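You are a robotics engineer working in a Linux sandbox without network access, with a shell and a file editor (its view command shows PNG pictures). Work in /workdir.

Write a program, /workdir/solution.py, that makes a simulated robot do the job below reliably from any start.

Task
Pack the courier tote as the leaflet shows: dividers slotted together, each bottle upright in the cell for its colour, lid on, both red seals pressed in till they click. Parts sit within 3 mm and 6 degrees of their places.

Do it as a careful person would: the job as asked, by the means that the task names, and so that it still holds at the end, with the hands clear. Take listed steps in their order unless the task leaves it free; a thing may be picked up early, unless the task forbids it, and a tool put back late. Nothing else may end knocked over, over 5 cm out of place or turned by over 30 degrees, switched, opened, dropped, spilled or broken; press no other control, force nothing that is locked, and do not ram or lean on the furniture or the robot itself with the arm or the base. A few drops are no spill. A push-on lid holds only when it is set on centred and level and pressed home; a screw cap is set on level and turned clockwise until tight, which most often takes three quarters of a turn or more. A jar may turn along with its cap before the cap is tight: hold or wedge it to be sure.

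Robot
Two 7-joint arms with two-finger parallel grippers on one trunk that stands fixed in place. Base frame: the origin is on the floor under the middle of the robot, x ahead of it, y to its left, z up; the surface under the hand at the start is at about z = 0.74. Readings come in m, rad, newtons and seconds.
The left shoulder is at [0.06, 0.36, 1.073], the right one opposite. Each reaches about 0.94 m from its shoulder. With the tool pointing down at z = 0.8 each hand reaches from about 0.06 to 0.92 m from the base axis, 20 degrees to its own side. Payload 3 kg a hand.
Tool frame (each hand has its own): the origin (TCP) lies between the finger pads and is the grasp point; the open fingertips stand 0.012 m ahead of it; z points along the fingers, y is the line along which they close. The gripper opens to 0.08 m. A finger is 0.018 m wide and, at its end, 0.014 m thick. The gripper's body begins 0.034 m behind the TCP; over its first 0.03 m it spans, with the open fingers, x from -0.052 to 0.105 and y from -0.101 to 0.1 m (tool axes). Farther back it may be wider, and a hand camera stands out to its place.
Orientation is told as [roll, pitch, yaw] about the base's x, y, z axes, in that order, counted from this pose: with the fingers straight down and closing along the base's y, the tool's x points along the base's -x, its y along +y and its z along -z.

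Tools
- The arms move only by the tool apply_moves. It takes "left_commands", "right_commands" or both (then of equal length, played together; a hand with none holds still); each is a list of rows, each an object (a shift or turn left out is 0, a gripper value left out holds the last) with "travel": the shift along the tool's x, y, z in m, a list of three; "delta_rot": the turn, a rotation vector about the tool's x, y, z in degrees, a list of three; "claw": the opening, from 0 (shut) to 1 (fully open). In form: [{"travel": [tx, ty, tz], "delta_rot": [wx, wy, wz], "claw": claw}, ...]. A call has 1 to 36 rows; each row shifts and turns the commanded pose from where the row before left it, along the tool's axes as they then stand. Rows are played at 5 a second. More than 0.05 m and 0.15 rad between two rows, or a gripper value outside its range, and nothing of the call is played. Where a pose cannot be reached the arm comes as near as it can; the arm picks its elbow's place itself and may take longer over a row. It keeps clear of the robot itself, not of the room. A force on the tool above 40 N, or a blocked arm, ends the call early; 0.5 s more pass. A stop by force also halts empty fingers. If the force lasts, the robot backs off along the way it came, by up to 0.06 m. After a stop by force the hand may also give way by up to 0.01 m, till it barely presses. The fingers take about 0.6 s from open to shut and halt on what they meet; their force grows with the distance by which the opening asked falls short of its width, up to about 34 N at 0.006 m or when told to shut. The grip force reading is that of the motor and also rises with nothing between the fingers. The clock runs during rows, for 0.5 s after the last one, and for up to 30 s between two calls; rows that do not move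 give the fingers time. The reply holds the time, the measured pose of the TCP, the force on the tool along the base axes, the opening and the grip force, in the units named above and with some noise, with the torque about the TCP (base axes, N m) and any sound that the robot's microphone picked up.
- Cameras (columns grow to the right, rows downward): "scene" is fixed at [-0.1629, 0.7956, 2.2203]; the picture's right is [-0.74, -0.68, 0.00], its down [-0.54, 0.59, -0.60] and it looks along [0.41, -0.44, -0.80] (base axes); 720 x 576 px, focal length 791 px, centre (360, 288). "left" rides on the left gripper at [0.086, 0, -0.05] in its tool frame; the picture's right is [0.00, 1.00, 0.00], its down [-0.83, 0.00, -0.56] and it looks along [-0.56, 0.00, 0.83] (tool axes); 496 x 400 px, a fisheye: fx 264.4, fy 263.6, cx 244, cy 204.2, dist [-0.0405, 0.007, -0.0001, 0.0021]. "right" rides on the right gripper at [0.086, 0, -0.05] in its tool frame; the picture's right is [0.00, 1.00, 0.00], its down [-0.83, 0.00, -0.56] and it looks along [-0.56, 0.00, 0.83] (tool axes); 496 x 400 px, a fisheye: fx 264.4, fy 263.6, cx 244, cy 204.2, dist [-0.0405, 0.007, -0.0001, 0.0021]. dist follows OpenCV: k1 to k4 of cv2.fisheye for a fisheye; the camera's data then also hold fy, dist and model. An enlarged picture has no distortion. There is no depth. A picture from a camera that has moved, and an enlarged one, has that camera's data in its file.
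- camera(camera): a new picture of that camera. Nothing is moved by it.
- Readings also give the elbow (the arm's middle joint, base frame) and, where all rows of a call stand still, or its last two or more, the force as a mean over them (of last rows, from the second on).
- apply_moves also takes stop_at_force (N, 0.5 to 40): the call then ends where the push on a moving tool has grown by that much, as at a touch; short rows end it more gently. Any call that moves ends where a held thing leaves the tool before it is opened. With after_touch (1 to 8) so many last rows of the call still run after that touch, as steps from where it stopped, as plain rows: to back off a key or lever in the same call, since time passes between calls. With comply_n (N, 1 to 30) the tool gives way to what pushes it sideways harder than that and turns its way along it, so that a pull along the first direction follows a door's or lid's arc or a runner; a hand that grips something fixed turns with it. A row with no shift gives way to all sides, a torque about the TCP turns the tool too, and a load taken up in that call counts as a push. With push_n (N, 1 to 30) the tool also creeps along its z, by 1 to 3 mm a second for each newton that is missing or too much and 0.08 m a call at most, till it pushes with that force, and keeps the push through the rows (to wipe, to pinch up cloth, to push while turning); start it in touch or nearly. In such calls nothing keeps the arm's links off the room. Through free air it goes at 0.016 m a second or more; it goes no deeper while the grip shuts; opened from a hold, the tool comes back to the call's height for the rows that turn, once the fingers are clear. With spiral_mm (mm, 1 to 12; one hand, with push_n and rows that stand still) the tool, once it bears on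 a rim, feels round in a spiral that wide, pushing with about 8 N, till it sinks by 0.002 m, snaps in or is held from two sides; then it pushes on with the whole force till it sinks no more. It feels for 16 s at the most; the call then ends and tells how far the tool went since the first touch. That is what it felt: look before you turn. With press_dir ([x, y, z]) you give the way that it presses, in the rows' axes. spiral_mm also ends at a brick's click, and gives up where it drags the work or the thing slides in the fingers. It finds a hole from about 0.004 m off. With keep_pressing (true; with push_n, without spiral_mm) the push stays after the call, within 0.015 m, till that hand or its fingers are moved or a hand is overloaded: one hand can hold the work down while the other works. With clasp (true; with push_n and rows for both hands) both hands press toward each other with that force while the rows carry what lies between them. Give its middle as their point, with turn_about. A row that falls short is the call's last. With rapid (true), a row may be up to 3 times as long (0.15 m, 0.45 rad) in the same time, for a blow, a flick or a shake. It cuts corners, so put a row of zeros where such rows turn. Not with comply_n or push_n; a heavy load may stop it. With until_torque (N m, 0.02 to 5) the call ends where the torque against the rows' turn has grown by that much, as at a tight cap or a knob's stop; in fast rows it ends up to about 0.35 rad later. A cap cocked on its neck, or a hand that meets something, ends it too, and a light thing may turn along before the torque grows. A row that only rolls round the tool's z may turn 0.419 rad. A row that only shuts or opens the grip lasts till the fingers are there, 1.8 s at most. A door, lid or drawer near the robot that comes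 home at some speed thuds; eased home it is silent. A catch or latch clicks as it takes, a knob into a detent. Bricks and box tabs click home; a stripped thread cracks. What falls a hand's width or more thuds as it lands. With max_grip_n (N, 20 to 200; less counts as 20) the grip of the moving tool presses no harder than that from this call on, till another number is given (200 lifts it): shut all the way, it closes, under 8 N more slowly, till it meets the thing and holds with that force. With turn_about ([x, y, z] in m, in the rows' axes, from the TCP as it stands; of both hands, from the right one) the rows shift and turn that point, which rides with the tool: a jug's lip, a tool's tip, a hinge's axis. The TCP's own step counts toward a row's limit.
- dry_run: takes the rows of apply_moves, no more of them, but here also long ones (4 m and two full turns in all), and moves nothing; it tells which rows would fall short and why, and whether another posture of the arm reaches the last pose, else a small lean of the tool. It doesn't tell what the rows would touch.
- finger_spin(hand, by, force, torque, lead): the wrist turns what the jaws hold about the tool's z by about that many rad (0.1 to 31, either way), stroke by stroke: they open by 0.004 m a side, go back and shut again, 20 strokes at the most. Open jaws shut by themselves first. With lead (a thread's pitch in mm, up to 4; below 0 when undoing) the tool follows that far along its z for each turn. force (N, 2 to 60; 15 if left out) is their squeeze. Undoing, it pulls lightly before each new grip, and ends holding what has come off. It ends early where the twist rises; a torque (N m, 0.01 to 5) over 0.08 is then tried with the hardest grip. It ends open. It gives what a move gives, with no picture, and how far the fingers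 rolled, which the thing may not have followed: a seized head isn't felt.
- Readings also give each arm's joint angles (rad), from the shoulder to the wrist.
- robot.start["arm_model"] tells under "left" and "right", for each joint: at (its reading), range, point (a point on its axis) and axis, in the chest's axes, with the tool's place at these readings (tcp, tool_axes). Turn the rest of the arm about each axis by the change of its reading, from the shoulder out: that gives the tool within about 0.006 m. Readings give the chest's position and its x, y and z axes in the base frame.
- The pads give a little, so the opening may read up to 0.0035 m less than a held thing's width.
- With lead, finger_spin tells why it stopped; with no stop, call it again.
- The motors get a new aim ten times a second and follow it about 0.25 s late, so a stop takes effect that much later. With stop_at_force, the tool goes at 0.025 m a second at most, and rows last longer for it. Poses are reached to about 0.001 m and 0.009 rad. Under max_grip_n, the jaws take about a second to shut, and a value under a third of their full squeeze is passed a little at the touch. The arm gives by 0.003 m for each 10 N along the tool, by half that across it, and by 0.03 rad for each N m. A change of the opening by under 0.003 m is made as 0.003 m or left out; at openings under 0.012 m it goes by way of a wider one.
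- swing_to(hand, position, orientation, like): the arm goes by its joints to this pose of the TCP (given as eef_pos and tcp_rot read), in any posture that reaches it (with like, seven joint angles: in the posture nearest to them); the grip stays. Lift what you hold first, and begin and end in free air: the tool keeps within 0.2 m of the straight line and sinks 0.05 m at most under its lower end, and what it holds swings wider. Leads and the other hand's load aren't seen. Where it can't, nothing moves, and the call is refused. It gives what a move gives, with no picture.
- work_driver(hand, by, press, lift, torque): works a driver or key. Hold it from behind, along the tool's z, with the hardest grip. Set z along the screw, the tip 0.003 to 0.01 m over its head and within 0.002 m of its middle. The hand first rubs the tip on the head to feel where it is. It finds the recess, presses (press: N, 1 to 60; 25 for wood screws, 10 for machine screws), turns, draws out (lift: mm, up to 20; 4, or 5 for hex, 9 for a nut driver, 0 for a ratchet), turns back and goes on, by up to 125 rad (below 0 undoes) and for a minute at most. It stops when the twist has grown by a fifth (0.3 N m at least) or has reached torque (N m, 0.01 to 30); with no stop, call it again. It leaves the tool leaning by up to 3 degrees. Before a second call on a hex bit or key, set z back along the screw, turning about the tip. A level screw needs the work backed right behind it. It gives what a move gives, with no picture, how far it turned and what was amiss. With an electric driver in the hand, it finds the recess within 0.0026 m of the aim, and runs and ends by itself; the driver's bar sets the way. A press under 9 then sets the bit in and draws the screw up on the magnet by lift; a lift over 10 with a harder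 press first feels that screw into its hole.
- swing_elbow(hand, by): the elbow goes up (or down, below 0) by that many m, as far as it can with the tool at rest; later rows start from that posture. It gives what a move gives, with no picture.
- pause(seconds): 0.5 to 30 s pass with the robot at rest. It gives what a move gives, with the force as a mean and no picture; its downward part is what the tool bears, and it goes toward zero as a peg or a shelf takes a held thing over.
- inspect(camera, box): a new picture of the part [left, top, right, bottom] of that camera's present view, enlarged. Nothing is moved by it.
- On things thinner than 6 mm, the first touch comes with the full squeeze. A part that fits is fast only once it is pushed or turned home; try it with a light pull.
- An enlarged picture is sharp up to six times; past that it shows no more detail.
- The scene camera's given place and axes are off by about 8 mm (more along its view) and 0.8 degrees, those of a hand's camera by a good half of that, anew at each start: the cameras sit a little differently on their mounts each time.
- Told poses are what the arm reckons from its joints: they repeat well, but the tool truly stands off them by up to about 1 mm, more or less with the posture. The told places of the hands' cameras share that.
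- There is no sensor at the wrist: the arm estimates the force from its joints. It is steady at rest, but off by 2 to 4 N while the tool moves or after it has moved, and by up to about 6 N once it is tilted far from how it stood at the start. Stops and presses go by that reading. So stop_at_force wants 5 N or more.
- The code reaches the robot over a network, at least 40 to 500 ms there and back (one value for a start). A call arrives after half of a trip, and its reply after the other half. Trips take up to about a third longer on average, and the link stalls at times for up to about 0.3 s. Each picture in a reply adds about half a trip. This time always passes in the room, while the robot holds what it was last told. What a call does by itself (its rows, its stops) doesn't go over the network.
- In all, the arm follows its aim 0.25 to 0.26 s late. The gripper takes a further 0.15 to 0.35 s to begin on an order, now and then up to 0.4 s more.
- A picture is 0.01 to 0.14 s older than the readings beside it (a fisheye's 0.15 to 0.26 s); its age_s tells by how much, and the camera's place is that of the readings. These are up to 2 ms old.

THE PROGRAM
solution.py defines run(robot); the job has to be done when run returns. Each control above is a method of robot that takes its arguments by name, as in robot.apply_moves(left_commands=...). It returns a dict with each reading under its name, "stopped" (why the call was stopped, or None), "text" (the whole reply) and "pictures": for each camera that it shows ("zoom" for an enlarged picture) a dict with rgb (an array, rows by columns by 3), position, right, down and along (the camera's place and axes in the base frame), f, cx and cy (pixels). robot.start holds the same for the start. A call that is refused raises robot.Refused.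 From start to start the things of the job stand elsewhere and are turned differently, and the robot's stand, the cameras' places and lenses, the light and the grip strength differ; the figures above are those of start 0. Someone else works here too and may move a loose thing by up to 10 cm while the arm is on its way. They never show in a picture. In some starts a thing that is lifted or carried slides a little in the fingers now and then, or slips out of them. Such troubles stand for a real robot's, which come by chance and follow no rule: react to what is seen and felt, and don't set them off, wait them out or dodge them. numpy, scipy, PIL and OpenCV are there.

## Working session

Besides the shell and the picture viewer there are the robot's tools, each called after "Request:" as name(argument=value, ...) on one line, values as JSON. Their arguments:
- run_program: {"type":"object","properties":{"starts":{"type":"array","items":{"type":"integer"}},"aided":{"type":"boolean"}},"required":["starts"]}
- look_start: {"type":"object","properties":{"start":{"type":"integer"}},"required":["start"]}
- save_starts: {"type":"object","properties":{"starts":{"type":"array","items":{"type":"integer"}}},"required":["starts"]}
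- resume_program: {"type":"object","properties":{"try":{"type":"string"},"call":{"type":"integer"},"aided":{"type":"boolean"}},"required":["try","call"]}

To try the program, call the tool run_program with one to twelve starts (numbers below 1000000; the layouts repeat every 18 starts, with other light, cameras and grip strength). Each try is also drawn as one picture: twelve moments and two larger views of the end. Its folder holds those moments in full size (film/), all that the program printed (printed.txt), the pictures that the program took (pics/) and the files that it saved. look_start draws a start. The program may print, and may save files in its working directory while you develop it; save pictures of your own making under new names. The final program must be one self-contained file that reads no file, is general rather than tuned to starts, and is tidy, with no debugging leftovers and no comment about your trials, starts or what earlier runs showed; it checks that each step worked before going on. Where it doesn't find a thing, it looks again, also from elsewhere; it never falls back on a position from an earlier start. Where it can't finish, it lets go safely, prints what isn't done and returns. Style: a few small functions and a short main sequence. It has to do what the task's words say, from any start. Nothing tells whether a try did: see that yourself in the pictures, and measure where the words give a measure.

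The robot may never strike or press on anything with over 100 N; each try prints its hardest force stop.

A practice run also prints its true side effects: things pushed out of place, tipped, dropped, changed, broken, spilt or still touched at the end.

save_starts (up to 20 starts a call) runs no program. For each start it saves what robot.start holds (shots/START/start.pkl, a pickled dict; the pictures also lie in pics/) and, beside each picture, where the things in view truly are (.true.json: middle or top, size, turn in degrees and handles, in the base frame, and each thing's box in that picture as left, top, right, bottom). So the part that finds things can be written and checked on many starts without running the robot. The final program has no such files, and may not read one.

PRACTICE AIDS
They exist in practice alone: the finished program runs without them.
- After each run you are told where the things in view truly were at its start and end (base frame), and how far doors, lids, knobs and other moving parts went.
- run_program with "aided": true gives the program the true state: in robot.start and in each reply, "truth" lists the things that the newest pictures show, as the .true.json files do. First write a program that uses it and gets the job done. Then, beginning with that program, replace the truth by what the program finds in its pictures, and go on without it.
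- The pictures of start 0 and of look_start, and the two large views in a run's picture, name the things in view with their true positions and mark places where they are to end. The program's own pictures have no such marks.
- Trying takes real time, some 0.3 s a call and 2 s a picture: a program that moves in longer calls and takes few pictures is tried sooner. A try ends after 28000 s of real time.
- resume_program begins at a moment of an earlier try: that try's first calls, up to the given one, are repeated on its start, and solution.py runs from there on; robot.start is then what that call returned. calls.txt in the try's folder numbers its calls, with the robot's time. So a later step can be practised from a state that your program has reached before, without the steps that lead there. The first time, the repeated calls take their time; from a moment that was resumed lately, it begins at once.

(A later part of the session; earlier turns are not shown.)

Request:
run_program(starts=[0,2,3,4,5,7,9,13], aided=true)

```text
start 0: the program ran to its end; ended at 844 s after 398 calls; force stops 0; side effects: none; picture: runs/034_start0/film.png
truly, at the start (base frame, m): courier tote middle [0.504, 0.057, 0.789], turned 124.0 degrees; long divider middle [0.7, 0.357, 0.775], turned -91.0 degrees; short divider middle [0.568, 0.359, 0.775], turned -91.0 degrees; short divider middle [0.612, 0.358, 0.775], turned -91.0 degrees; short divider middle [0.656, 0.358, 0.775], turned -91.0 degrees; green bottle middle [0.761, -0.162, 0.783], turned -43.0 degrees; green bottle middle [0.687, -0.119, 0.783], turned 79.0 degrees; orange bottle middle [0.46, -0.137, 0.783], turned 110.0 degrees; orange bottle middle [0.611, -0.15, 0.783], turned 118.0 degrees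; purple bottle middle [0.537, -0.293, 0.783], turned 177.0 degrees; purple bottle middle [0.681, -0.052, 0.783], turned 117.0 degrees; pink bottle middle [0.645, -0.225, 0.783], turned 145.0 degrees; pink bottle middle [0.538, -0.195, 0.783], turned 147.0 degrees; tote lid middle [0.755, 0.12, 0.753], turned -90.0 degrees; red seal middle [0.742, 0.415, 0.748], turned -89.0 degrees; red seal middle [0.482, 0.365, 0.748], turned 134.0 degrees
truly, at the end (base frame, m): courier tote middle [0.427, 0.043, 0.789], turned 124.0 degrees; long divider middle [0.823, 0.466, 0.741], turned 135.0 degrees; short divider middle [0.568, 0.359, 0.775], turned -91.0 degrees; short divider middle [0.612, 0.358, 0.775], turned -91.0 degrees; short divider middle [0.656, 0.358, 0.775], turned -91.0 degrees; green bottle middle [0.761, -0.162, 0.783], turned -43.0 degrees; green bottle middle [0.687, -0.119, 0.783], turned 79.0 degrees; orange bottle middle [0.46, -0.137, 0.783], turned 110.0 degrees; orange bottle middle [0.611, -0.15, 0.783], turned 118.0 degrees; purple bottle middle [0.537, -0.293, 0.783], turned 177.0 degrees; purple bottle middle [0.681, -0.052, 0.783], turned 117.0 degrees; pink bottle middle [0.645, -0.225, 0.783], turned 145.0 degrees; pink bottle middle [0.538, -0.195, 0.783], turned 147.0 degrees; tote lid middle [0.755, 0.12, 0.753], turned -90.0 degrees; red seal middle [0.742, 0.415, 0.748], turned -89.0 degrees; red seal middle [0.482, 0.365, 0.748], turned 134.0 degrees
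Starting this step over: DROPPED.
Starting this step over: no hand can take the long divider as it lies.
Starting this step over: no hand can take the long divider as it lies.
Starting this step over: the fingers missed the long divider.
Not done: divider, divider, divider, divider
sim 843 s, cpu 161 s, 398 calls, 134 views

start 2: the program ran to its end; ended at 917 s after 486 calls; force stops 0; side effects: none; picture: runs/034_start2/film.png
truly, at the start (base frame, m): courier tote middle [0.686, 0.077, 0.789], turned 89.0 degrees; long divider middle [0.749, 0.402, 0.775], turned -105.0 degrees; short divider middle [0.622, 0.437, 0.775], turned -105.0 degrees; short divider middle [0.665, 0.426, 0.775], turned -105.0 degrees; short divider middle [0.707, 0.414, 0.775], turned -105.0 degrees; green bottle middle [0.521, 0.029, 0.783], turned -79.0 degrees; green bottle middle [0.649, -0.159, 0.783], turned -69.0 degrees; orange bottle middle [0.548, 0.113, 0.783], turned -112.0 degrees; orange bottle middle [0.662, 0.258, 0.783], turned -56.0 degrees; purple bottle middle [0.83, -0.122, 0.783], turned 3.0 degrees; purple bottle middle [0.813, -0.207, 0.783], turned 17.0 degrees; pink bottle middle [0.471, -0.111, 0.783], turned -18.0 degrees; pink bottle middle [0.562, -0.041, 0.783], turned -151.0 degrees; tote lid middle [0.853, 0.102, 0.753], turned -74.0 degrees; red seal middle [0.87, 0.481, 0.748], turned 29.0 degrees; red seal middle [0.886, 0.323, 0.748], turned 88.0 degrees
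truly, at the end (base frame, m): courier tote middle [0.686, 0.076, 0.789], turned 89.0 degrees; long divider middle [0.687, 0.076, 0.774], turned -91.0 degrees; short divider middle [0.622, 0.437, 0.775], turned -105.0 degrees; short divider middle [0.665, 0.426, 0.775], turned -105.0 degrees; short divider middle [0.506, -0.276, 0.741], turned 0.0 degrees; green bottle middle [0.521, 0.029, 0.783], turned -79.0 degrees; green bottle middle [0.649, -0.159, 0.783], turned -69.0 degrees; orange bottle middle [0.548, 0.113, 0.783], turned -112.0 degrees; orange bottle middle [0.662, 0.258, 0.783], turned -56.0 degrees; purple bottle middle [0.83, -0.122, 0.783], turned 3.0 degrees; purple bottle middle [0.813, -0.207, 0.783], turned 17.0 degrees; pink bottle middle [0.471, -0.111, 0.783], turned -18.0 degrees; pink bottle middle [0.562, -0.041, 0.783], turned -151.0 degrees; tote lid middle [0.853, 0.102, 0.753], turned -74.0 degrees; red seal middle [0.87, 0.481, 0.748], turned 29.0 degrees; red seal middle [0.886, 0.323, 0.748], turned 88.0 degrees
packed 66
Starting this step over: DROPPED.
Starting this step over: the fingers missed the short divider.
Starting this step over: the fingers missed the short divider.
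Starting this step over: the fingers missed the short divider.
Not done: divider, divider, divider
sim 917 s, cpu 151 s, 486 calls, 166 views

start 3: the program ran to its end; ended at 765 s after 419 calls; force stops 0; side effects: none; picture: runs/034_start3/film.png
truly, at the start (base frame, m): courier tote middle [0.694, 0.049, 0.789], turned -85.0 degrees; long divider middle [0.843, 0.35, 0.775], turned -61.0 degrees; short divider middle [0.727, 0.287, 0.775], turned -61.0 degrees; short divider middle [0.766, 0.308, 0.775], turned -61.0 degrees; short divider middle [0.804, 0.329, 0.775], turned -61.0 degrees; green bottle middle [0.574, -0.317, 0.783], turned -1.0 degrees; green bottle middle [0.791, -0.333, 0.783], turned -24.0 degrees; orange bottle middle [0.722, -0.239, 0.783], turned 141.0 degrees; orange bottle middle [0.482, -0.041, 0.783], turned -158.0 degrees; purple bottle middle [0.721, -0.141, 0.783], turned 87.0 degrees; purple bottle middle [0.661, -0.309, 0.783], turned -51.0 degrees; pink bottle middle [0.564, -0.391, 0.783], turned 126.0 degrees; pink bottle middle [0.588, -0.092, 0.783], turned 61.0 degrees; tote lid middle [0.857, 0.034, 0.753], turned -90.0 degrees; red seal middle [0.553, 0.177, 0.748], turned 131.0 degrees; red seal middle [0.539, 0.087, 0.748], turned 75.0 degrees
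truly, at the end (base frame, m): courier tote middle [0.695, 0.048, 0.789], turned -85.0 degrees; long divider middle [0.695, 0.048, 0.774], turned -85.0 degrees; short divider middle [0.691, 0.098, 0.774], turned 5.0 degrees; short divider middle [0.695, 0.048, 0.774], turned 5.0 degrees; short divider middle [0.699, -0.002, 0.774], turned 5.0 degrees; green bottle middle [0.574, -0.317, 0.783], turned -1.0 degrees; green bottle middle [0.791, -0.333, 0.783], turned -24.0 degrees; orange bottle middle [0.722, -0.239, 0.783], turned 141.0 degrees; orange bottle middle [0.482, -0.041, 0.783], turned -158.0 degrees; purple bottle middle [0.721, -0.141, 0.783], turned 87.0 degrees; purple bottle middle [0.661, -0.309, 0.783], turned -51.0 degrees; pink bottle middle [0.564, -0.391, 0.783], turned 126.0 degrees; pink bottle middle [0.588, -0.092, 0.783], turned 61.0 degrees; tote lid middle [0.857, 0.034, 0.753], turned -90.0 degrees; red seal middle [0.553, 0.177, 0.748], turned 131.0 degrees; red seal middle [0.539, 0.087, 0.748], turned 75.0 degrees
packed 66
Starting this step over: DROPPED.
packed 22
packed -22
Starting this step over: DROPPED.
packed -66
The tote is packed and sealed.
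sim 765 s, cpu 141 s, 419 calls, 123 views

start 4: the program ran to its end; ended at 1624 s after 777 calls; force stops 0; side effects: none; picture: runs/034_start4/film.png
truly, at the start (base frame, m): courier tote middle [0.535, -0.002, 0.789], turned 69.0 degrees; long divider middle [0.741, 0.245, 0.775], turned -90.0 degrees; short divider middle [0.609, 0.245, 0.775], turned -90.0 degrees; short divider middle [0.653, 0.245, 0.775], turned -90.0 degrees; short divider middle [0.697, 0.245, 0.775], turned -90.0 degrees; green bottle middle [0.722, -0.17, 0.783], turned -106.0 degrees; green bottle middle [0.788, -0.332, 0.783], turned 65.0 degrees; orange bottle middle [0.553, -0.352, 0.783], turned -172.0 degrees; orange bottle middle [0.775, -0.266, 0.783], turned -120.0 degrees; purple bottle middle [0.546, -0.445, 0.783], turned -22.0 degrees; purple bottle middle [0.594, -0.274, 0.783], turned -172.0 degrees; pink bottle middle [0.675, -0.399, 0.783], turned -44.0 degrees; pink bottle middle [0.603, -0.189, 0.783], turned -82.0 degrees; tote lid middle [0.826, -0.029, 0.753], turned -87.0 degrees; red seal middle [0.676, 0.346, 0.748], turned -40.0 degrees; red seal middle [0.68, -0.052, 0.748], turned 5.0 degrees
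truly, at the end (base frame, m): courier tote middle [0.467, 0.037, 0.789], turned 69.0 degrees; long divider middle [0.467, 0.036, 0.774], turned -111.0 degrees; short divider middle [0.608, 0.245, 0.775], turned -90.0 degrees; short divider middle [0.463, -0.231, 0.741], turned -45.0 degrees; short divider middle [0.45, -0.01, 0.774], turned -21.0 degrees; green bottle middle [0.722, -0.17, 0.783], turned -106.0 degrees; green bottle middle [0.788, -0.332, 0.783], turned 65.0 degrees; orange bottle middle [0.553, -0.352, 0.783], turned -172.0 degrees; orange bottle middle [0.775, -0.266, 0.783], turned -120.0 degrees; purple bottle middle [0.546, -0.445, 0.783], turned -22.0 degrees; purple bottle middle [0.594, -0.274, 0.783], turned -172.0 degrees; pink bottle middle [0.675, -0.399, 0.783], turned -44.0 degrees; pink bottle middle [0.603, -0.189, 0.783], turned -82.0 degrees; tote lid middle [0.826, -0.029, 0.753], turned -87.0 degrees; red seal middle [0.676, 0.346, 0.748], turned -40.0 degrees; red seal middle [0.68, -0.052, 0.748], turned 5.0 degrees
packed 66
packed 22
Starting this step over: DROPPED.
Starting this step over: no hand can take the short divider as it lies.
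Starting this step over: no hand can take the short divider as it lies.
Starting this step over: the short divider is not to be seen.
Not done: divider, divider
sim 1624 s, cpu 358 s, 777 calls, 223 views

start 5: the program ran to its end; ended at 980 s after 492 calls; force stops 0; side effects: none; picture: runs/034_start5/film.png
truly, at the start (base frame, m): courier tote middle [0.575, 0.178, 0.789], turned -12.0 degrees; long divider middle [0.805, 0.413, 0.775], turned -90.0 degrees; short divider middle [0.673, 0.414, 0.775], turned -90.0 degrees; short divider middle [0.717, 0.414, 0.775], turned -90.0 degrees; short divider middle [0.761, 0.414, 0.775], turned -90.0 degrees; green bottle middle [0.661, -0.094, 0.783], turned 116.0 degrees; green bottle middle [0.433, -0.201, 0.783], turned -169.0 degrees; orange bottle middle [0.608, -0.023, 0.783], turned 132.0 degrees; orange bottle middle [0.641, -0.187, 0.783], turned -169.0 degrees; purple bottle middle [0.835, -0.223, 0.783], turned 123.0 degrees; purple bottle middle [0.582, -0.234, 0.783], turned 93.0 degrees; pink bottle middle [0.454, -0.017, 0.783], turned -151.0 degrees; pink bottle middle [0.756, -0.14, 0.783], turned -62.0 degrees; tote lid middle [0.783, 0.078, 0.753], turned -93.0 degrees; red seal middle [0.516, 0.331, 0.748], turned 24.0 degrees; red seal middle [0.517, 0.474, 0.748], turned 65.0 degrees
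truly, at the end (base frame, m): courier tote middle [0.522, 0.117, 0.789], turned -11.0 degrees; long divider middle [0.523, 0.117, 0.774], turned -11.0 degrees; short divider middle [0.673, 0.414, 0.775], turned -90.0 degrees; short divider middle [0.717, 0.414, 0.775], turned -90.0 degrees; short divider middle [0.474, -0.099, 0.741], turned 135.0 degrees; green bottle middle [0.661, -0.094, 0.783], turned 116.0 degrees; green bottle middle [0.433, -0.201, 0.783], turned -169.0 degrees; orange bottle middle [0.608, -0.023, 0.783], turned 132.0 degrees; orange bottle middle [0.641, -0.187, 0.783], turned -169.0 degrees; purple bottle middle [0.835, -0.223, 0.783], turned 123.0 degrees; purple bottle middle [0.582, -0.234, 0.783], turned 93.0 degrees; pink bottle middle [0.454, -0.017, 0.783], turned -151.0 degrees; pink bottle middle [0.756, -0.14, 0.783], turned -62.0 degrees; tote lid middle [0.783, 0.078, 0.753], turned -93.0 degrees; red seal middle [0.516, 0.331, 0.748], turned 24.0 degrees; red seal middle [0.517, 0.474, 0.748], turned 65.0 degrees
packed 66
Starting this step over: DROPPED.
Starting this step over: no hand can take the short divider as it lies.
Starting this step over: the part slipped out of the fingers.
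Starting this step over: the fingers missed the short divider.
Not done: divider, divider, divider
sim 980 s, cpu 170 s, 492 calls, 166 views

start 7: the program ran to its end; ended at 1512 s after 848 calls; force stops 0; side effects: none; picture: runs/034_start7/film.png
truly, at the start (base frame, m): courier tote middle [0.628, 0.002, 0.789], turned -86.0 degrees; long divider middle [0.675, 0.276, 0.775], turned -89.0 degrees; short divider middle [0.543, 0.273, 0.775], turned -89.0 degrees; short divider middle [0.587, 0.274, 0.775], turned -89.0 degrees; short divider middle [0.631, 0.275, 0.775], turned -89.0 degrees; green bottle middle [0.512, -0.15, 0.783], turned 91.0 degrees; green bottle middle [0.425, -0.113, 0.783], turned -95.0 degrees; orange bottle middle [0.678, -0.222, 0.783], turned -83.0 degrees; orange bottle middle [0.442, 0.018, 0.783], turned 90.0 degrees; purple bottle middle [0.603, -0.35, 0.783], turned 177.0 degrees; purple bottle middle [0.504, -0.433, 0.783], turned -103.0 degrees; pink bottle middle [0.453, -0.289, 0.783], turned -106.0 degrees; pink bottle middle [0.531, 0.018, 0.783], turned 3.0 degrees; tote lid middle [0.755, 0.02, 0.753], turned -90.0 degrees; red seal middle [0.757, 0.257, 0.748], turned 134.0 degrees; red seal middle [0.444, 0.158, 0.748], turned -140.0 degrees
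truly, at the end (base frame, m): courier tote middle [0.63, 0.001, 0.789], turned -86.0 degrees; long divider middle [0.63, 0.001, 0.774], turned -86.0 degrees; short divider middle [0.412, 0.302, 0.741], turned -90.0 degrees; short divider middle [0.63, 0.001, 0.774], turned 4.0 degrees; short divider middle [0.634, -0.049, 0.774], turned 4.0 degrees; green bottle middle [0.512, -0.15, 0.783], turned 91.0 degrees; green bottle middle [0.425, -0.113, 0.783], turned -95.0 degrees; orange bottle middle [0.678, -0.222, 0.783], turned -83.0 degrees; orange bottle middle [0.442, 0.018, 0.783], turned 90.0 degrees; purple bottle middle [0.603, -0.35, 0.783], turned 177.0 degrees; purple bottle middle [0.504, -0.433, 0.783], turned -103.0 degrees; pink bottle middle [0.453, -0.289, 0.783], turned -106.0 degrees; pink bottle middle [0.531, 0.018, 0.783], turned 3.0 degrees; tote lid middle [0.755, 0.02, 0.753], turned -90.0 degrees; red seal middle [0.757, 0.257, 0.748], turned 134.0 degrees; red seal middle [0.444, 0.158, 0.748], turned -140.0 degrees
Starting this step over: the views of the tote do not agree.
packed 66
packed 22
packed -22
Starting this step over: DROPPED.
Starting this step over: the fingers missed the short divider.
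Starting this step over: the fingers missed the short divider.
Starting this step over: no hand can take the short divider as it lies.
Not done: divider
sim 1512 s, cpu 207 s, 848 calls, 228 views

start 9: the program ran to its end; ended at 2574 s after 1123 calls; force stops 0; side effects: divider block tipped; picture: runs/034_start9/film.png
truly, at the start (base frame, m): courier tote middle [0.618, 0.031, 0.789], turned -90.0 degrees; long divider middle [0.58, 0.343, 0.775], turned -53.0 degrees; short divider middle [0.475, 0.264, 0.775], turned -53.0 degrees; short divider middle [0.51, 0.291, 0.775], turned -53.0 degrees; short divider middle [0.545, 0.317, 0.775], turned -53.0 degrees; green bottle middle [0.784, -0.296, 0.783], turned 158.0 degrees; green bottle middle [0.625, -0.208, 0.783], turned 33.0 degrees; orange bottle middle [0.48, -0.023, 0.783], turned 0.0 degrees; orange bottle middle [0.561, -0.283, 0.783], turned 49.0 degrees; purple bottle middle [0.613, -0.358, 0.783], turned -37.0 degrees; purple bottle middle [0.656, -0.28, 0.783], turned -176.0 degrees; pink bottle middle [0.536, -0.156, 0.783], turned 167.0 degrees; pink bottle middle [0.709, -0.21, 0.783], turned 171.0 degrees; tote lid middle [0.757, 0.056, 0.753], turned -89.0 degrees; red seal middle [0.529, 0.109, 0.748], turned -143.0 degrees; red seal middle [0.781, 0.27, 0.748], turned 63.0 degrees
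truly, at the end (base frame, m): courier tote middle [0.618, 0.032, 0.789], turned -90.0 degrees; long divider middle [0.619, 0.032, 0.774], turned 90.0 degrees; short divider middle [0.343, -0.073, 0.741], turned 108.0 degrees; short divider middle [0.394, -0.035, 0.743], turned 105.0 degrees; short divider middle [0.296, -0.109, 0.743], turned -31.0 degrees; green bottle middle [0.784, -0.296, 0.783], turned 158.0 degrees; green bottle middle [0.625, -0.207, 0.783], turned 33.0 degrees; orange bottle middle [0.576, -0.11, 0.759], turned -140.0 degrees; orange bottle middle [0.564, -0.308, 0.783], turned 35.0 degrees; purple bottle middle [0.613, -0.358, 0.783], turned -37.0 degrees; purple bottle middle [0.656, -0.28, 0.783], turned -176.0 degrees; pink bottle middle [0.587, -0.211, 0.759], turned 17.0 degrees; pink bottle middle [0.709, -0.21, 0.783], turned 171.0 degrees; tote lid middle [0.757, 0.056, 0.753], turned -89.0 degrees; red seal middle [0.529, 0.109, 0.748], turned -143.0 degrees; red seal middle [0.781, 0.27, 0.748], turned 63.0 degrees
Starting this step over: DROPPED.
Starting this step over: the part slipped out of the fingers.
Starting this step over: the fingers missed the long divider.
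packed 66
Starting this step over: the fingers missed the short divider.
Starting this step over: the short divider is not to be seen.
Starting this step over: the short divider is not to be seen.
Starting this step over: the short divider is not to be seen.
Not done: divider, divider, divider
sim 2574 s, cpu 781 s, 1123 calls, 392 views

start 13: the program ran to its end; ended at 2015 s after 1048 calls; force stops 0; side effects: none; picture: runs/034_start13/film.png
truly, at the start (base frame, m): courier tote middle [0.67, 0.102, 0.789], turned -89.0 degrees; long divider middle [0.639, 0.356, 0.775], turned -96.0 degrees; short divider middle [0.508, 0.369, 0.775], turned -96.0 degrees; short divider middle [0.552, 0.365, 0.775], turned -96.0 degrees; short divider middle [0.596, 0.361, 0.775], turned -96.0 degrees; green bottle middle [0.422, -0.025, 0.783], turned 127.0 degrees; green bottle middle [0.458, -0.286, 0.783], turned 123.0 degrees; orange bottle middle [0.531, 0.045, 0.783], turned -12.0 degrees; orange bottle middle [0.58, -0.297, 0.783], turned -170.0 degrees; purple bottle middle [0.821, -0.15, 0.783], turned -56.0 degrees; purple bottle middle [0.677, -0.248, 0.783], turned -121.0 degrees; pink bottle middle [0.675, -0.145, 0.783], turned 99.0 degrees; pink bottle middle [0.493, -0.09, 0.783], turned -14.0 degrees; tote lid middle [0.806, 0.126, 0.753], turned -83.0 degrees; red seal middle [0.578, 0.18, 0.748], turned -152.0 degrees; red seal middle [0.587, 0.511, 0.748], turned -158.0 degrees
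truly, at the end (base frame, m): courier tote middle [0.67, 0.102, 0.789], turned -89.0 degrees; long divider middle [0.669, 0.102, 0.774], turned -89.0 degrees; short divider middle [0.506, 0.369, 0.775], turned -95.0 degrees; short divider middle [0.55, 0.365, 0.775], turned -95.0 degrees; short divider middle [0.593, -0.218, 0.741], turned 135.0 degrees; green bottle middle [0.422, -0.025, 0.783], turned 127.0 degrees; green bottle middle [0.458, -0.286, 0.783], turned 123.0 degrees; orange bottle middle [0.531, 0.045, 0.783], turned -12.0 degrees; orange bottle middle [0.58, -0.297, 0.783], turned -170.0 degrees; purple bottle middle [0.821, -0.15, 0.783], turned -56.0 degrees; purple bottle middle [0.677, -0.248, 0.783], turned -121.0 degrees; pink bottle middle [0.675, -0.145, 0.783], turned 99.0 degrees; pink bottle middle [0.493, -0.09, 0.783], turned -14.0 degrees; tote lid middle [0.806, 0.126, 0.753], turned -83.0 degrees; red seal middle [0.578, 0.18, 0.748], turned -152.0 degrees; red seal middle [0.572, 0.549, 0.748], turned -67.0 degrees
Starting this step over: DROPPED.
Starting this step over: the fingers missed the long divider.
Starting this step over: no hand can take the long divider as it lies.
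packed 66
Starting this step over: DROPPED.
Starting this step over: the fingers missed the short divider.
Starting this step over: the fingers missed the short divider.
Starting this step over: the fingers missed the short divider.
Not done: divider, divider, divider
sim 2015 s, cpu 432 s, 1048 calls, 319 views
```

```bash
cd /workdir; cp /tmp/final_031.py solution.py; pkill -f "sleep 20" ; pkill -f "mem.log"; sort -k2 -n /tmp/mem.log | tail -2; for s in 9 2; do echo "== $s"; grep -v "joints\|stock\|measure #.* tote\|swung" runs/034_start$s/trace.txt | cut -c1-215 | awk '/##### drop/{p=1} p' | head -62; done
```

```text
23:20:16 2270 1714 17
23:24:16 2296 1688 17
== 9
 111.7 ##### drop long divider row 2 4
 113.3   call 73 apply_moves stopped: None ['heard: thud']
 114.6 NOTE DROPPED
 152.7 ===== call 107 pack_divider (66, 0)
 182.1 sight #45 [580.0, 343.0, 780.0] 0.06 score 0.175 [568.9, 336.9, 767.1] yaw 127.7 tilt 86.2 z [752.6, 781.7] TRUE long divider [570.0, 336.0, 765.0] yaw -53.0 tilt 90 z [0.758, 0.771]
 182.1 plan left long divider score 4.15 [584.0, 318.1, 776.4] y-52.3 p-6.6 r-3.8 -> [394.3, -245.7, 753.5] y-135.0 p0.0 r0.0
 210.0 gripped #46 [584.4, 318.5, 776.5] y-52.1 p-6.4 r-3.6 w 61.4 expect [569.3, 337.2, 767.1] top 781.6 TRUE long divider [572.0, 337.0, 765.0] yaw -53.0 tilt 91 z [0.758, 0.772]
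 219.0   call 131 apply_moves stopped: None ['heard: thud, thud, thud, thud']
 220.3 brought #47 [392.8, -245.2, 806.3] y-135.0 p0.0 r-0.3 w 0.0 expect [410.4, -227.6, 799.6] top 801.5 TRUE long divider [281.0, -102.0, 746.0] yaw 5.0 tilt 90 z [0.741, 0.751]
 220.3 NOTE the part slipped out of the fingers
 260.6 ===== call 164 pack_divider (66, 0)
 295.2 sight #66 [393.0, -245.0, 780.0] 0.06 score 0.055 [347.5, -256.4, 824.0] yaw -1.6 tilt 91.4 z [740.2, 907.8] TRUE long divider [281.0, -102.0, 746.0] yaw 5.0 tilt 90 z [0.741, 0.751]
 329.9 sight #70 [393.0, -245.0, 780.0] 0.13 score 0.169 [282.0, -102.4, 747.1] yaw 5.4 tilt 91.3 z [741.1, 753.1] TRUE long divider [281.0, -102.0, 746.0] yaw 5.0 tilt 90 z [0.741, 0.751]
 371.7 sight #74 [282.0, -102.0, 747.0] 0.06 score 0.157 [280.8, -102.0, 745.8] yaw -174.7 tilt 88.9 z [741.1, 750.5] TRUE long divider [281.0, -102.0, 746.0] yaw 5.0 tilt 90 z [0.741, 0.751]
 371.7 plan left long divider score 2.99 [354.2, -95.4, 756.7] y-175.1 p21.6 r-1.2 -> [482.0, 348.0, 755.9] y-0.0 p20.0 r0.0
 394.1 gripped #75 [354.2, -95.1, 757.0] y-175.4 p21.7 r-1.0 w 59.2 expect [280.7, -101.3, 745.8] top 750.4 TRUE long divider [281.0, -102.0, 746.0] yaw 6.0 tilt 90 z [0.741, 0.751]
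 406.0 brought #76 [480.7, 348.7, 806.9] y0.1 p20.1 r0.2 w 59.2 expect [554.7, 348.8, 797.8] top 799.5 TRUE long divider [556.0, 351.0, 798.0] yaw -179.0 tilt 91 z [0.795, 0.801]
 413.1   call 218 apply_moves stopped: stopped in row 4 (left hand): the force on the tool changed by as much as was asked; the commanded pose now li []
 413.1 lowered off [0.4, -0.1, -1.4] [-0.06, 0.07, -0.11] F [0.5, -1.8, 1.1]
 416.3 plan left long divider score 3.76 [582.7, 348.0, 756.0] y-0.0 p35.0 r0.0 -> [422.2, -217.8, 863.7] y-135.0 p-55.0 r-0.0
 430.7 gripped #77 [582.6, 347.4, 755.7] y0.1 p34.8 r-0.2 w 58.6 expect [556.0, 347.3, 741.5] top 743.1 TRUE long divider [557.0, 348.0, 742.0] yaw -180.0 tilt 90 z [0.74, 0.743]
 441.9 brought #78 [422.1, -217.5, 913.7] y-135.2 p-55.3 r0.0 w 58.6 expect [412.0, -227.5, 887.1] top 984.1 TRUE long divider [413.0, -227.0, 888.0] yaw -98.0 tilt 90 z [0.79, 0.985]
 449.4   call 238 apply_moves stopped: stopped in row 6 (left hand): the force on the tool changed by as much as was asked; the commanded pose now li []
 449.4 lowered off [0.1, 0.3, -0.5] [0.3, -0.07, -0.11] F [-2.2, 2.5, 2.6]
 452.5 plan left long divider score 3.89 [396.4, -212.4, 926.0] y-45.0 p-30.0 r0.0 -> [501.0, 300.0, 792.0] y0.0 p60.0 r0.0
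 467.6 NOTE the fingers missed the long divider
 507.9 ===== call 280 pack_divider (66, 0)
 543.5 sight #97 [412.0, -228.0, 837.0] 0.06 score 0.192 [339.2, -302.9, 748.8] yaw 44.8 tilt 94.9 z [743.5, 754.2] TRUE long divider [338.0, -305.0, 741.0] yaw 46.0 tilt 90 z [0.74, 0.743]
 576.8 sight #101 [339.0, -303.0, 749.0] 0.06 score 0.161 [339.8, -304.3, 743.7] yaw 44.7 tilt 92.2 z [739.9, 747.5] TRUE long divider [338.0, -305.0, 741.0] yaw 46.0 tilt 90 z [0.74, 0.743]
 576.8 plan right long divider score 3.35 [358.7, -285.5, 756.0] y44.7 p35.0 r0.0 -> [422.2, 289.8, 863.7] y135.0 p-55.0 r0.0
 605.7 gripped #102 [357.9, -285.2, 756.3] y44.9 p35.5 r0.2 w 58.6 expect [339.2, -303.7, 741.5] top 743.1 TRUE long divider [338.0, -306.0, 742.0] yaw 45.0 tilt 90 z [0.74, 0.743]
 615.9 brought #103 [423.7, 289.6, 913.4] y135.5 p-54.2 r-0.5 w 58.6 expect [413.4, 300.1, 887.0] top 984.1 TRUE long divider [414.0, 300.0, 885.0] yaw -153.0 tilt 91 z [0.787, 0.982]
 623.0   call 323 apply_moves stopped: stopped in row 4 (right hand): the force on the tool changed by as much as was asked; the commanded pose now l []
 623.0 lowered off [-0.6, 0.3, 2.6] [-0.18, -0.01, 0.11] F [-0.4, -1.2, 1.2]
 626.1 plan right long divider score 3.94 [396.4, 284.4, 926.0] y45.0 p-30.0 r-0.0 -> [412.0, -187.0, 792.0] y90.0 p60.0 r-0.0
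 641.0 gripped #104 [397.1, 284.4, 925.9] y45.1 p-30.2 r-0.2 w 2.5 expect [412.6, 299.4, 837.0] top 934.0 TRUE long divider [413.0, 300.0, 837.0] yaw -171.0 tilt 90 z [0.74, 0.934]
 650.2 brought #105 [410.2, -187.6, 840.3] y90.1 p59.5 r0.4 w 2.5 expect [409.7, -276.4, 818.3] top 848.8 TRUE long divider [410.0, -276.0, 818.0] yaw 90.0 tilt 0 z [0.787, 0.848]
 657.0   call 343 apply_moves stopped: stopped in row 3 (right hand): the force on the tool changed by as much as was asked; the commanded pose now l []
 657.0 lowered off [-0.2, 0.2, 0.7] [0.01, 0.01, 0.11] F [0.7, 0.9, 1.2]
 659.9 plan left long divider score 4.05 [412.0, -276.0, 797.0] y-90.0 p0.0 r0.0 -> [617.1, 30.7, 809.0] y-90.3 p0.0 r0.0
 680.6 gripped #106 [411.8, -276.9, 797.4] y-89.9 p0.0 r0.0 w 2.6 expect [411.8, -276.0, 770.0] top 800.0 TRUE long divider [412.0, -276.0, 770.0] yaw 90.0 tilt 0 z [0.74, 0.8]
 689.0 brought #108 [617.2, 30.5, 934.8] y-90.4 p0.0 r0.0 w 2.6 expect [617.2, 31.4, 907.4] top 937.4 TRUE long divider [618.0, 32.0, 907.0] yaw 90.0 tilt 0 z [0.877, 0.938]
 700.2 lowered off [0.1, 0.4, 0.4] [0.01, 0.0, 0.0] F [-0.5, -0.2, 0.9]
 715.0   call 372 apply_moves stopped: stopped in row 19 (left hand): the force on the tool changed by as much as was asked; the commanded pose now l []
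 715.0 pressed off [0.9, -0.0, -0.0] [0.23, 0.0, -0.17] F [-1.6, -0.8, 0.5]
 715.0 ##### packed 66
 715.0 ===== call 372 pack_divider (22, -50)
 715.0 plan left short divider score 3.94 [448.7, 58.5, 802.0] y-64.3 p0.0 r0.0 -> [617.1, -18.9, 818.0] y-0.4 p0.0 r0.0
 719.2 measure #109 rack [427.2, 47.3, 740.0] yaw 25.58 moved [-1.7, -1.6, 0.0] -0.13 seen 0.50 
 729.1 NOTE the fingers missed the short divider
 796.2 ===== call 438 pack_divider (22, -50)
 839.2 sight #139 [449.0, 59.0, 775.0] 0.06 score 0.107 [498.0, 129.2, 775.3] yaw 21.8 tilt 55.0 z [742.4, 808.2] TRUE short divider [394.0, -35.0, 743.0] yaw 105.0 tilt 93 z [0.74, 0.746]
 872.7 sight #143 [498.0, 129.0, 775.0] 0.06 score 0.093 [503.0, 135.0, 765.1] yaw -160.4 tilt 63.2 z [739.0, 791.3] TRUE short divider [394.0, -35.0, 743.0] yaw 105.0 tilt 93 z [0.74, 0.746]
 903.6 sight #147 [449.0, 59.0, 775.0] 0.13 score 0.089 [341.9, -70.7, 747.2] yaw -71.1 tilt 98.2 z [739.0, 755.4] TRUE short divider [343.0, -73.0, 741.0] yaw 108.0 tilt 90 z [0.74, 0.743]
 940.2 sight #151 [617.0, -19.0, 804.0] 0.06 score 0.090 [513.6, -50.1, 780.0] yaw 25.0 tilt 121.5 z [758.1, 801.9] TRUE short divider [394.0, -35.0, 743.0] yaw 105.0 tilt 93 z [0.74, 0.746]
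 973.1 sight #155 [514.0, -50.0, 780.0] 0.06 score 0.105 [453.6, -82.3, 764.7] yaw 24.7 tilt 68.7 z [746.7, 782.7] TRUE short divider [394.0, -35.0, 743.0] yaw 105.0 tilt 93 z [0.74, 0.746]
1006.0 sight #159 [454.0, -82.0, 765.0] 0.06 score 0.092 [409.8, -112.5, 761.0] yaw 10.0 tilt 103.1 z [741.8, 780.1] TRUE short divider [343.0, -73.0, 741.0] yaw 108.0 tilt 90 z [0.74, 0.743]
1037.8 sight #163 [617.0, -19.0, 804.0] 0.13 score 0.081 [493.8, -166.5, 792.4] yaw 92.1 tilt 92.5 z [744.1, 840.7] TRUE short divider [394.0, -35.0, 743.0] yaw 105.0 tilt 93 z [0.74, 0.746]
1074.6 sight #167 [449.0, 59.0, 775.0] 0.06 score 0.102 [500.9, 125.0, 778.4] yaw 20.2 tilt 137.2 z [741.0, 815.8] TRUE short divider [394.0, -35.0, 743.0] yaw 105.0 tilt 93 z [0.74, 0.746]
1107.2 sight #171 [501.0, 125.0, 778.0] 0.06 score 0.098 [453.8, 129.3, 765.0] yaw -156.0 tilt 93.7 z [747.8, 782.2] TRUE short divider [394.0, -35.0, 743.0] yaw 105.0 tilt 93 z [0.74, 0.746]
1139.5 sight #175 [454.0, 129.0, 765.0] 0.06 score 0.089 [496.7, 132.5, 767.5] yaw 24.3 tilt 70.1 z [745.6, 789.4] TRUE short divider [394.0, -35.0, 743.0] yaw 105.0 tilt 93 z [0.74, 0.746]
1170.0 sight #179 [449.0, 59.0, 775.0] 0.13 score 0.087 [342.1, -71.0, 747.2] yaw -71.3 tilt 97.6 z [738.6, 755.9] TRUE short divider [343.0, -73.0, 741.0] yaw 108.0 tilt 90 z [0.74, 0.743]
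== 2
 173.5 ##### drop short divider row 7 16
 178.0 NOTE DROPPED
 247.4 ===== call 156 pack_divider (22, -50)
 289.7 sight #57 [691.0, 111.0, 780.0] 0.06 score 0.206 [672.2, 172.5, 834.3] yaw -46.9 tilt 89.4 z [827.1, 841.5] TRUE short divider [672.0, 172.0, 839.0] yaw -47.0 tilt 90 z [0.838, 0.841]
 323.7 sight #61 [672.0, 172.0, 834.0] 0.06 score 0.282 [671.5, 173.2, 839.2] yaw 132.9 tilt 89.7 z [837.4, 841.1] TRUE short divider [672.0, 172.0, 839.0] yaw -47.0 tilt 90 z [0.838, 0.841]
 323.7 plan left short divider score 2.78 [689.7, 153.7, 854.0] y-47.1 p35.0 r-0.0 -> [541.5, -276.0, 813.7] y0.0 p-55.0 r-0.0
 347.4 gripped #62 [689.9, 153.8, 853.3] y-47.2 p35.1 r0.3 w 58.8 expect [671.9, 173.5, 839.5] top 841.1 TRUE short divider [672.0, 173.0, 840.0] yaw -47.0 tilt 90 z [0.838, 0.841]
 356.3 brought #63 [543.4, -276.6, 863.8] y0.5 p-54.7 r-0.3 w 58.8 expect [557.1, -276.6, 837.1] top 884.2 TRUE short divider [557.0, -277.0, 837.0] yaw 42.0 tilt 90 z [0.79, 0.885]
 364.1   call 198 apply_moves stopped: stopped in row 5 (left hand): the force on the tool changed by as much as was asked; the commanded pose now li []
 364.1 lowered off [0.2, -0.2, 0.0] [-0.4, -0.18, 0.17] F [0.9, -1.7, 1.2]
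 367.5 plan right short divider score 3.91 [556.0, -298.0, 826.0] y90.0 p-60.0 r0.0 -> [432.4, 231.6, 792.0] y135.0 p30.0 r0.0
 388.9 NOTE the fingers missed the short divider
 465.3 ===== call 265 pack_divider (22, -50)
 509.2 sight #94 [556.0, -276.0, 787.0] 0.06 score 0.267 [502.0, -276.2, 741.2] yaw 0.1 tilt 90.5 z [739.0, 743.5] TRUE short divider [503.0, -276.0, 741.0] yaw 180.0 tilt 90 z [0.74, 0.743]
 543.2 sight #98 [502.0, -276.0, 741.0] 0.06 score 0.276 [502.2, -276.2, 742.4] yaw -0.5 tilt 91.2 z [739.7, 745.1] TRUE short divider [503.0, -276.0, 741.0] yaw 180.0 tilt 90 z [0.74, 0.743]
 543.2 plan left short divider score 3.37 [475.5, -276.0, 756.0] y-180.5 p35.0 r0.0 -> [508.0, 266.5, 813.7] y-90.0 p-55.0 r0.0
 574.5 gripped #99 [475.8, -275.8, 756.1] y-180.5 p34.8 r0.1 w 58.8 expect [502.3, -276.1, 741.5] top 743.0 TRUE short divider [504.0, -276.0, 742.0] yaw 180.0 tilt 90 z [0.74, 0.743]
 584.6 brought #100 [506.9, 266.4, 863.8] y-89.9 p-55.0 r0.0 w 58.8 expect [506.9, 251.9, 837.2] top 884.2 TRUE short divider [507.0, 252.0, 836.0] yaw -10.0 tilt 90 z [0.788, 0.883]
 592.0   call 309 apply_moves stopped: stopped in row 3 (left hand): the force on the tool changed by as much as was asked; the commanded pose now li []
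 592.0 lowered off [-0.0, 0.4, 2.3] [0.1, -0.24, -0.17] F [1.7, 1.9, 1.2]
 595.4 plan left short divider score 4.18 [530.0, 252.0, 826.0] y-0.0 p60.0 r-0.0 -> [508.0, -285.0, 792.0] y-90.0 p-30.0 r0.0
 612.3 NOTE the fingers missed the short divider
 680.6 ===== call 376 pack_divider (22, -50)
 723.7 sight #132 [508.0, 252.0, 787.0] 0.06 score 0.289 [507.9, 306.3, 742.9] yaw 89.5 tilt 91.3 z [740.3, 745.5] TRUE short divider [508.0, 305.0, 741.0] yaw 90.0 tilt 90 z [0.74, 0.743]
 758.7 sight #136 [508.0, 306.0, 743.0] 0.06 score 0.257 [507.7, 306.2, 742.3] yaw -90.1 tilt 90.6 z [740.0, 744.7] TRUE short divider [508.0, 305.0, 741.0] yaw 90.0 tilt 90 z [0.74, 0.743]
 758.7 plan left short divider score 3.46 [507.7, 279.5, 756.0] y-90.1 p35.0 r0.0 -> [541.5, -276.0, 813.7] y-0.0 p-55.0 r0.0
 780.8 gripped #137 [507.4, 280.1, 756.4] y-90.3 p34.7 r-0.4 w 58.8 expect [507.3, 306.2, 741.5] top 743.2 TRUE short divider [508.0, 305.0, 742.0] yaw 90.0 tilt 90 z [0.74, 0.743]
 790.8 brought #138 [541.2, -275.5, 862.7] y0.1 p-55.4 r-0.1 w 58.8 expect [556.2, -275.5, 836.6] top 883.6 TRUE short divider [555.0, -276.0, 837.0] yaw 117.0 tilt 90 z [0.79, 0.884]
 798.6   call 418 apply_moves stopped: stopped in row 6 (left hand): the force on the tool changed by as much as was asked; the commanded pose now li []
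 798.6 lowered off [0.1, -0.2, -0.1] [0.11, -0.13, -0.23] F [0.5, 0.7, 0.1]
 802.0 plan left short divider score 4.13 [556.0, -254.0, 826.0] y-90.0 p-30.0 r0.0 -> [384.4, -15.6, 792.0] y-135.0 p60.0 r0.0
 817.9 NOTE the fingers missed the short divider
 896.0 ===== call 485 pack_divider (22, -50)
```

View /workdir/runs/034_start9/film.png

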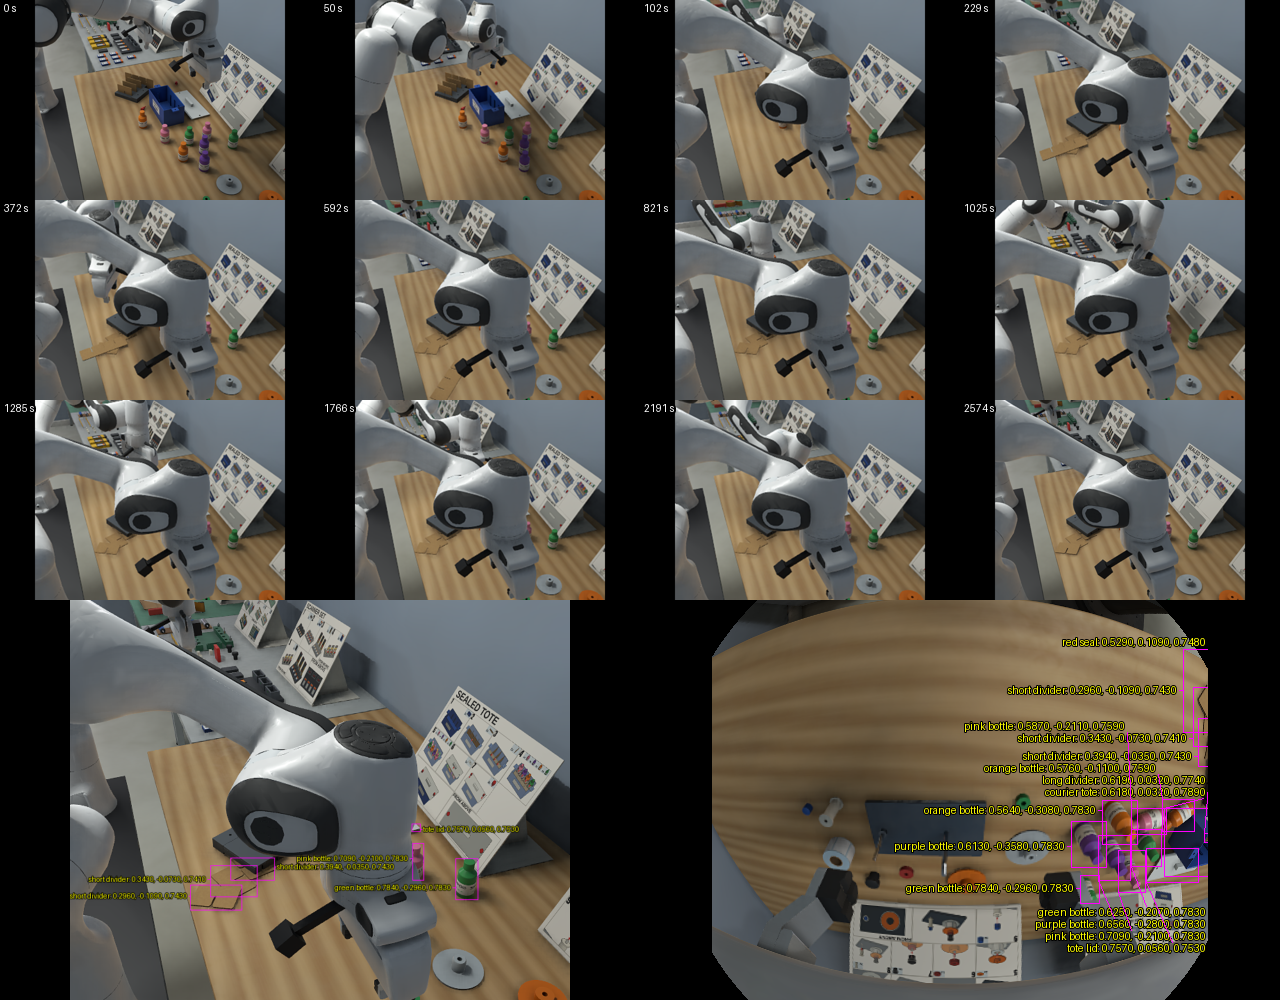

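```bash
cd /workdir; wc -l src/*.py; ls; cat mk.sh; cat x_drop2.py
```

```text
  162 src/a_model.py
  397 src/b_vision.py
  211 src/c_arm.py
  364 src/d_bench.py
   59 src/dev.py
  628 src/e_steps.py
   17 src/p_survey.py
 1838 total
__pycache__
a.txt
b.txt
cells.py
dv.py
g1.py
g2.py
g3.py
geo.py
hg.py
lib0.py
mk.sh
mkfinal.py
mkres.py
mksv.py
mont.py
movers.py
notes.py
off.py
pics
runs
scan.py
sheet.py
shots
show.py
solution.py
src
start0
t1.py
t10.py
t11.py
t12.py
t13.py
t14.py
t15.py
t16.py
t17.py
t18.py
t19.py
t2.py
t20.py
t21.py
t22.py
t23.py
t24.py
t25.py
t26.py
t27.py
t28.py
t29.py
t3.py
t30.py
t31.py
t32.py
t33.py
t34.py
t35.py
t36.py
t37.py
t38.py
t39.py
t4.py
t40.py
t41.py
t42.py
t43.py
t44.py
t45.py
t46.py
t47.py
t48.py
t49.py
t5.py
t50.py
t51.py
t52.py
t6.py
t7.py
t8.py
t9.py
t_detect.py
tstock.py
v
x_bottle.py
x_corner.py
x_drop.py
x_drop2.py
x_seal.py
cd /workdir; cat src/a_model.py src/b_vision.py src/c_arm.py src/d_bench.py src/e_steps.py src/dev.py > solution.py; python3 -m py_compile solution.py

import random as _rnd
_D = dict(armed=False, tried=set(), bench=None)
_take_up = take_up
def take_up(plan):
    if not _D['armed']: return _take_up(plan)
    _D['armed'] = False; arm = plan.arm
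    arm.feel(arm.pose().up(18 * MM), force=15)
    if _rnd.random() < 0.4:
        rows = rows_through([arm.pose(), arm.pose().at_least(CRUISE)], 0.045) + [{}]; k = _rnd.choice([0, 1, 1, 2])
    else:
        arm.move(arm.pose().at_least(CRUISE))
        rows = rows_through([arm.pose()] + arm.route(arm.pose(), plan.pose(plan.goal).up(0.125)), 0.045) + [{}]; k = _rnd.randrange(max(1, len(rows) - 3))
    rows[k] = dict(rows[k], claw=0.15); _w('##### drop', plan.thing.shape.name, 'row', k, len(rows))
    arm.play(rows[:k + 4] + [{}]); arm.grip(0)
    raise Trouble('DROPPED')
_pd = pack_divider
def pack_divider(bench, slot, x):
    if slot not in _D['tried']:
        _D['tried'].add(slot); _D['armed'] = _rnd.random() < (0.35 if slot == 66 else 0.6) or slot == -66
    _pd(bench, slot, x); _w('##### packed', slot); print('packed', slot)
_steps = steps
def steps(): return list(_steps())[:4]
_run0 = _run
def persist(bench, step, arguments, troubles, _p=persist):
    n = [0]
    def limited(*a):
        n[0] += 1
        if n[0] > 4: raise SystemExit
        return step(*a)
    limited.__name__ = step.__name__
    try: return _p(bench, limited, arguments, troubles)
    except SystemExit: return False
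def _run(robot):
    _rnd.seed(int(robot.start['pictures']['left']['rgb'].sum()))
    _run0(robot)
```

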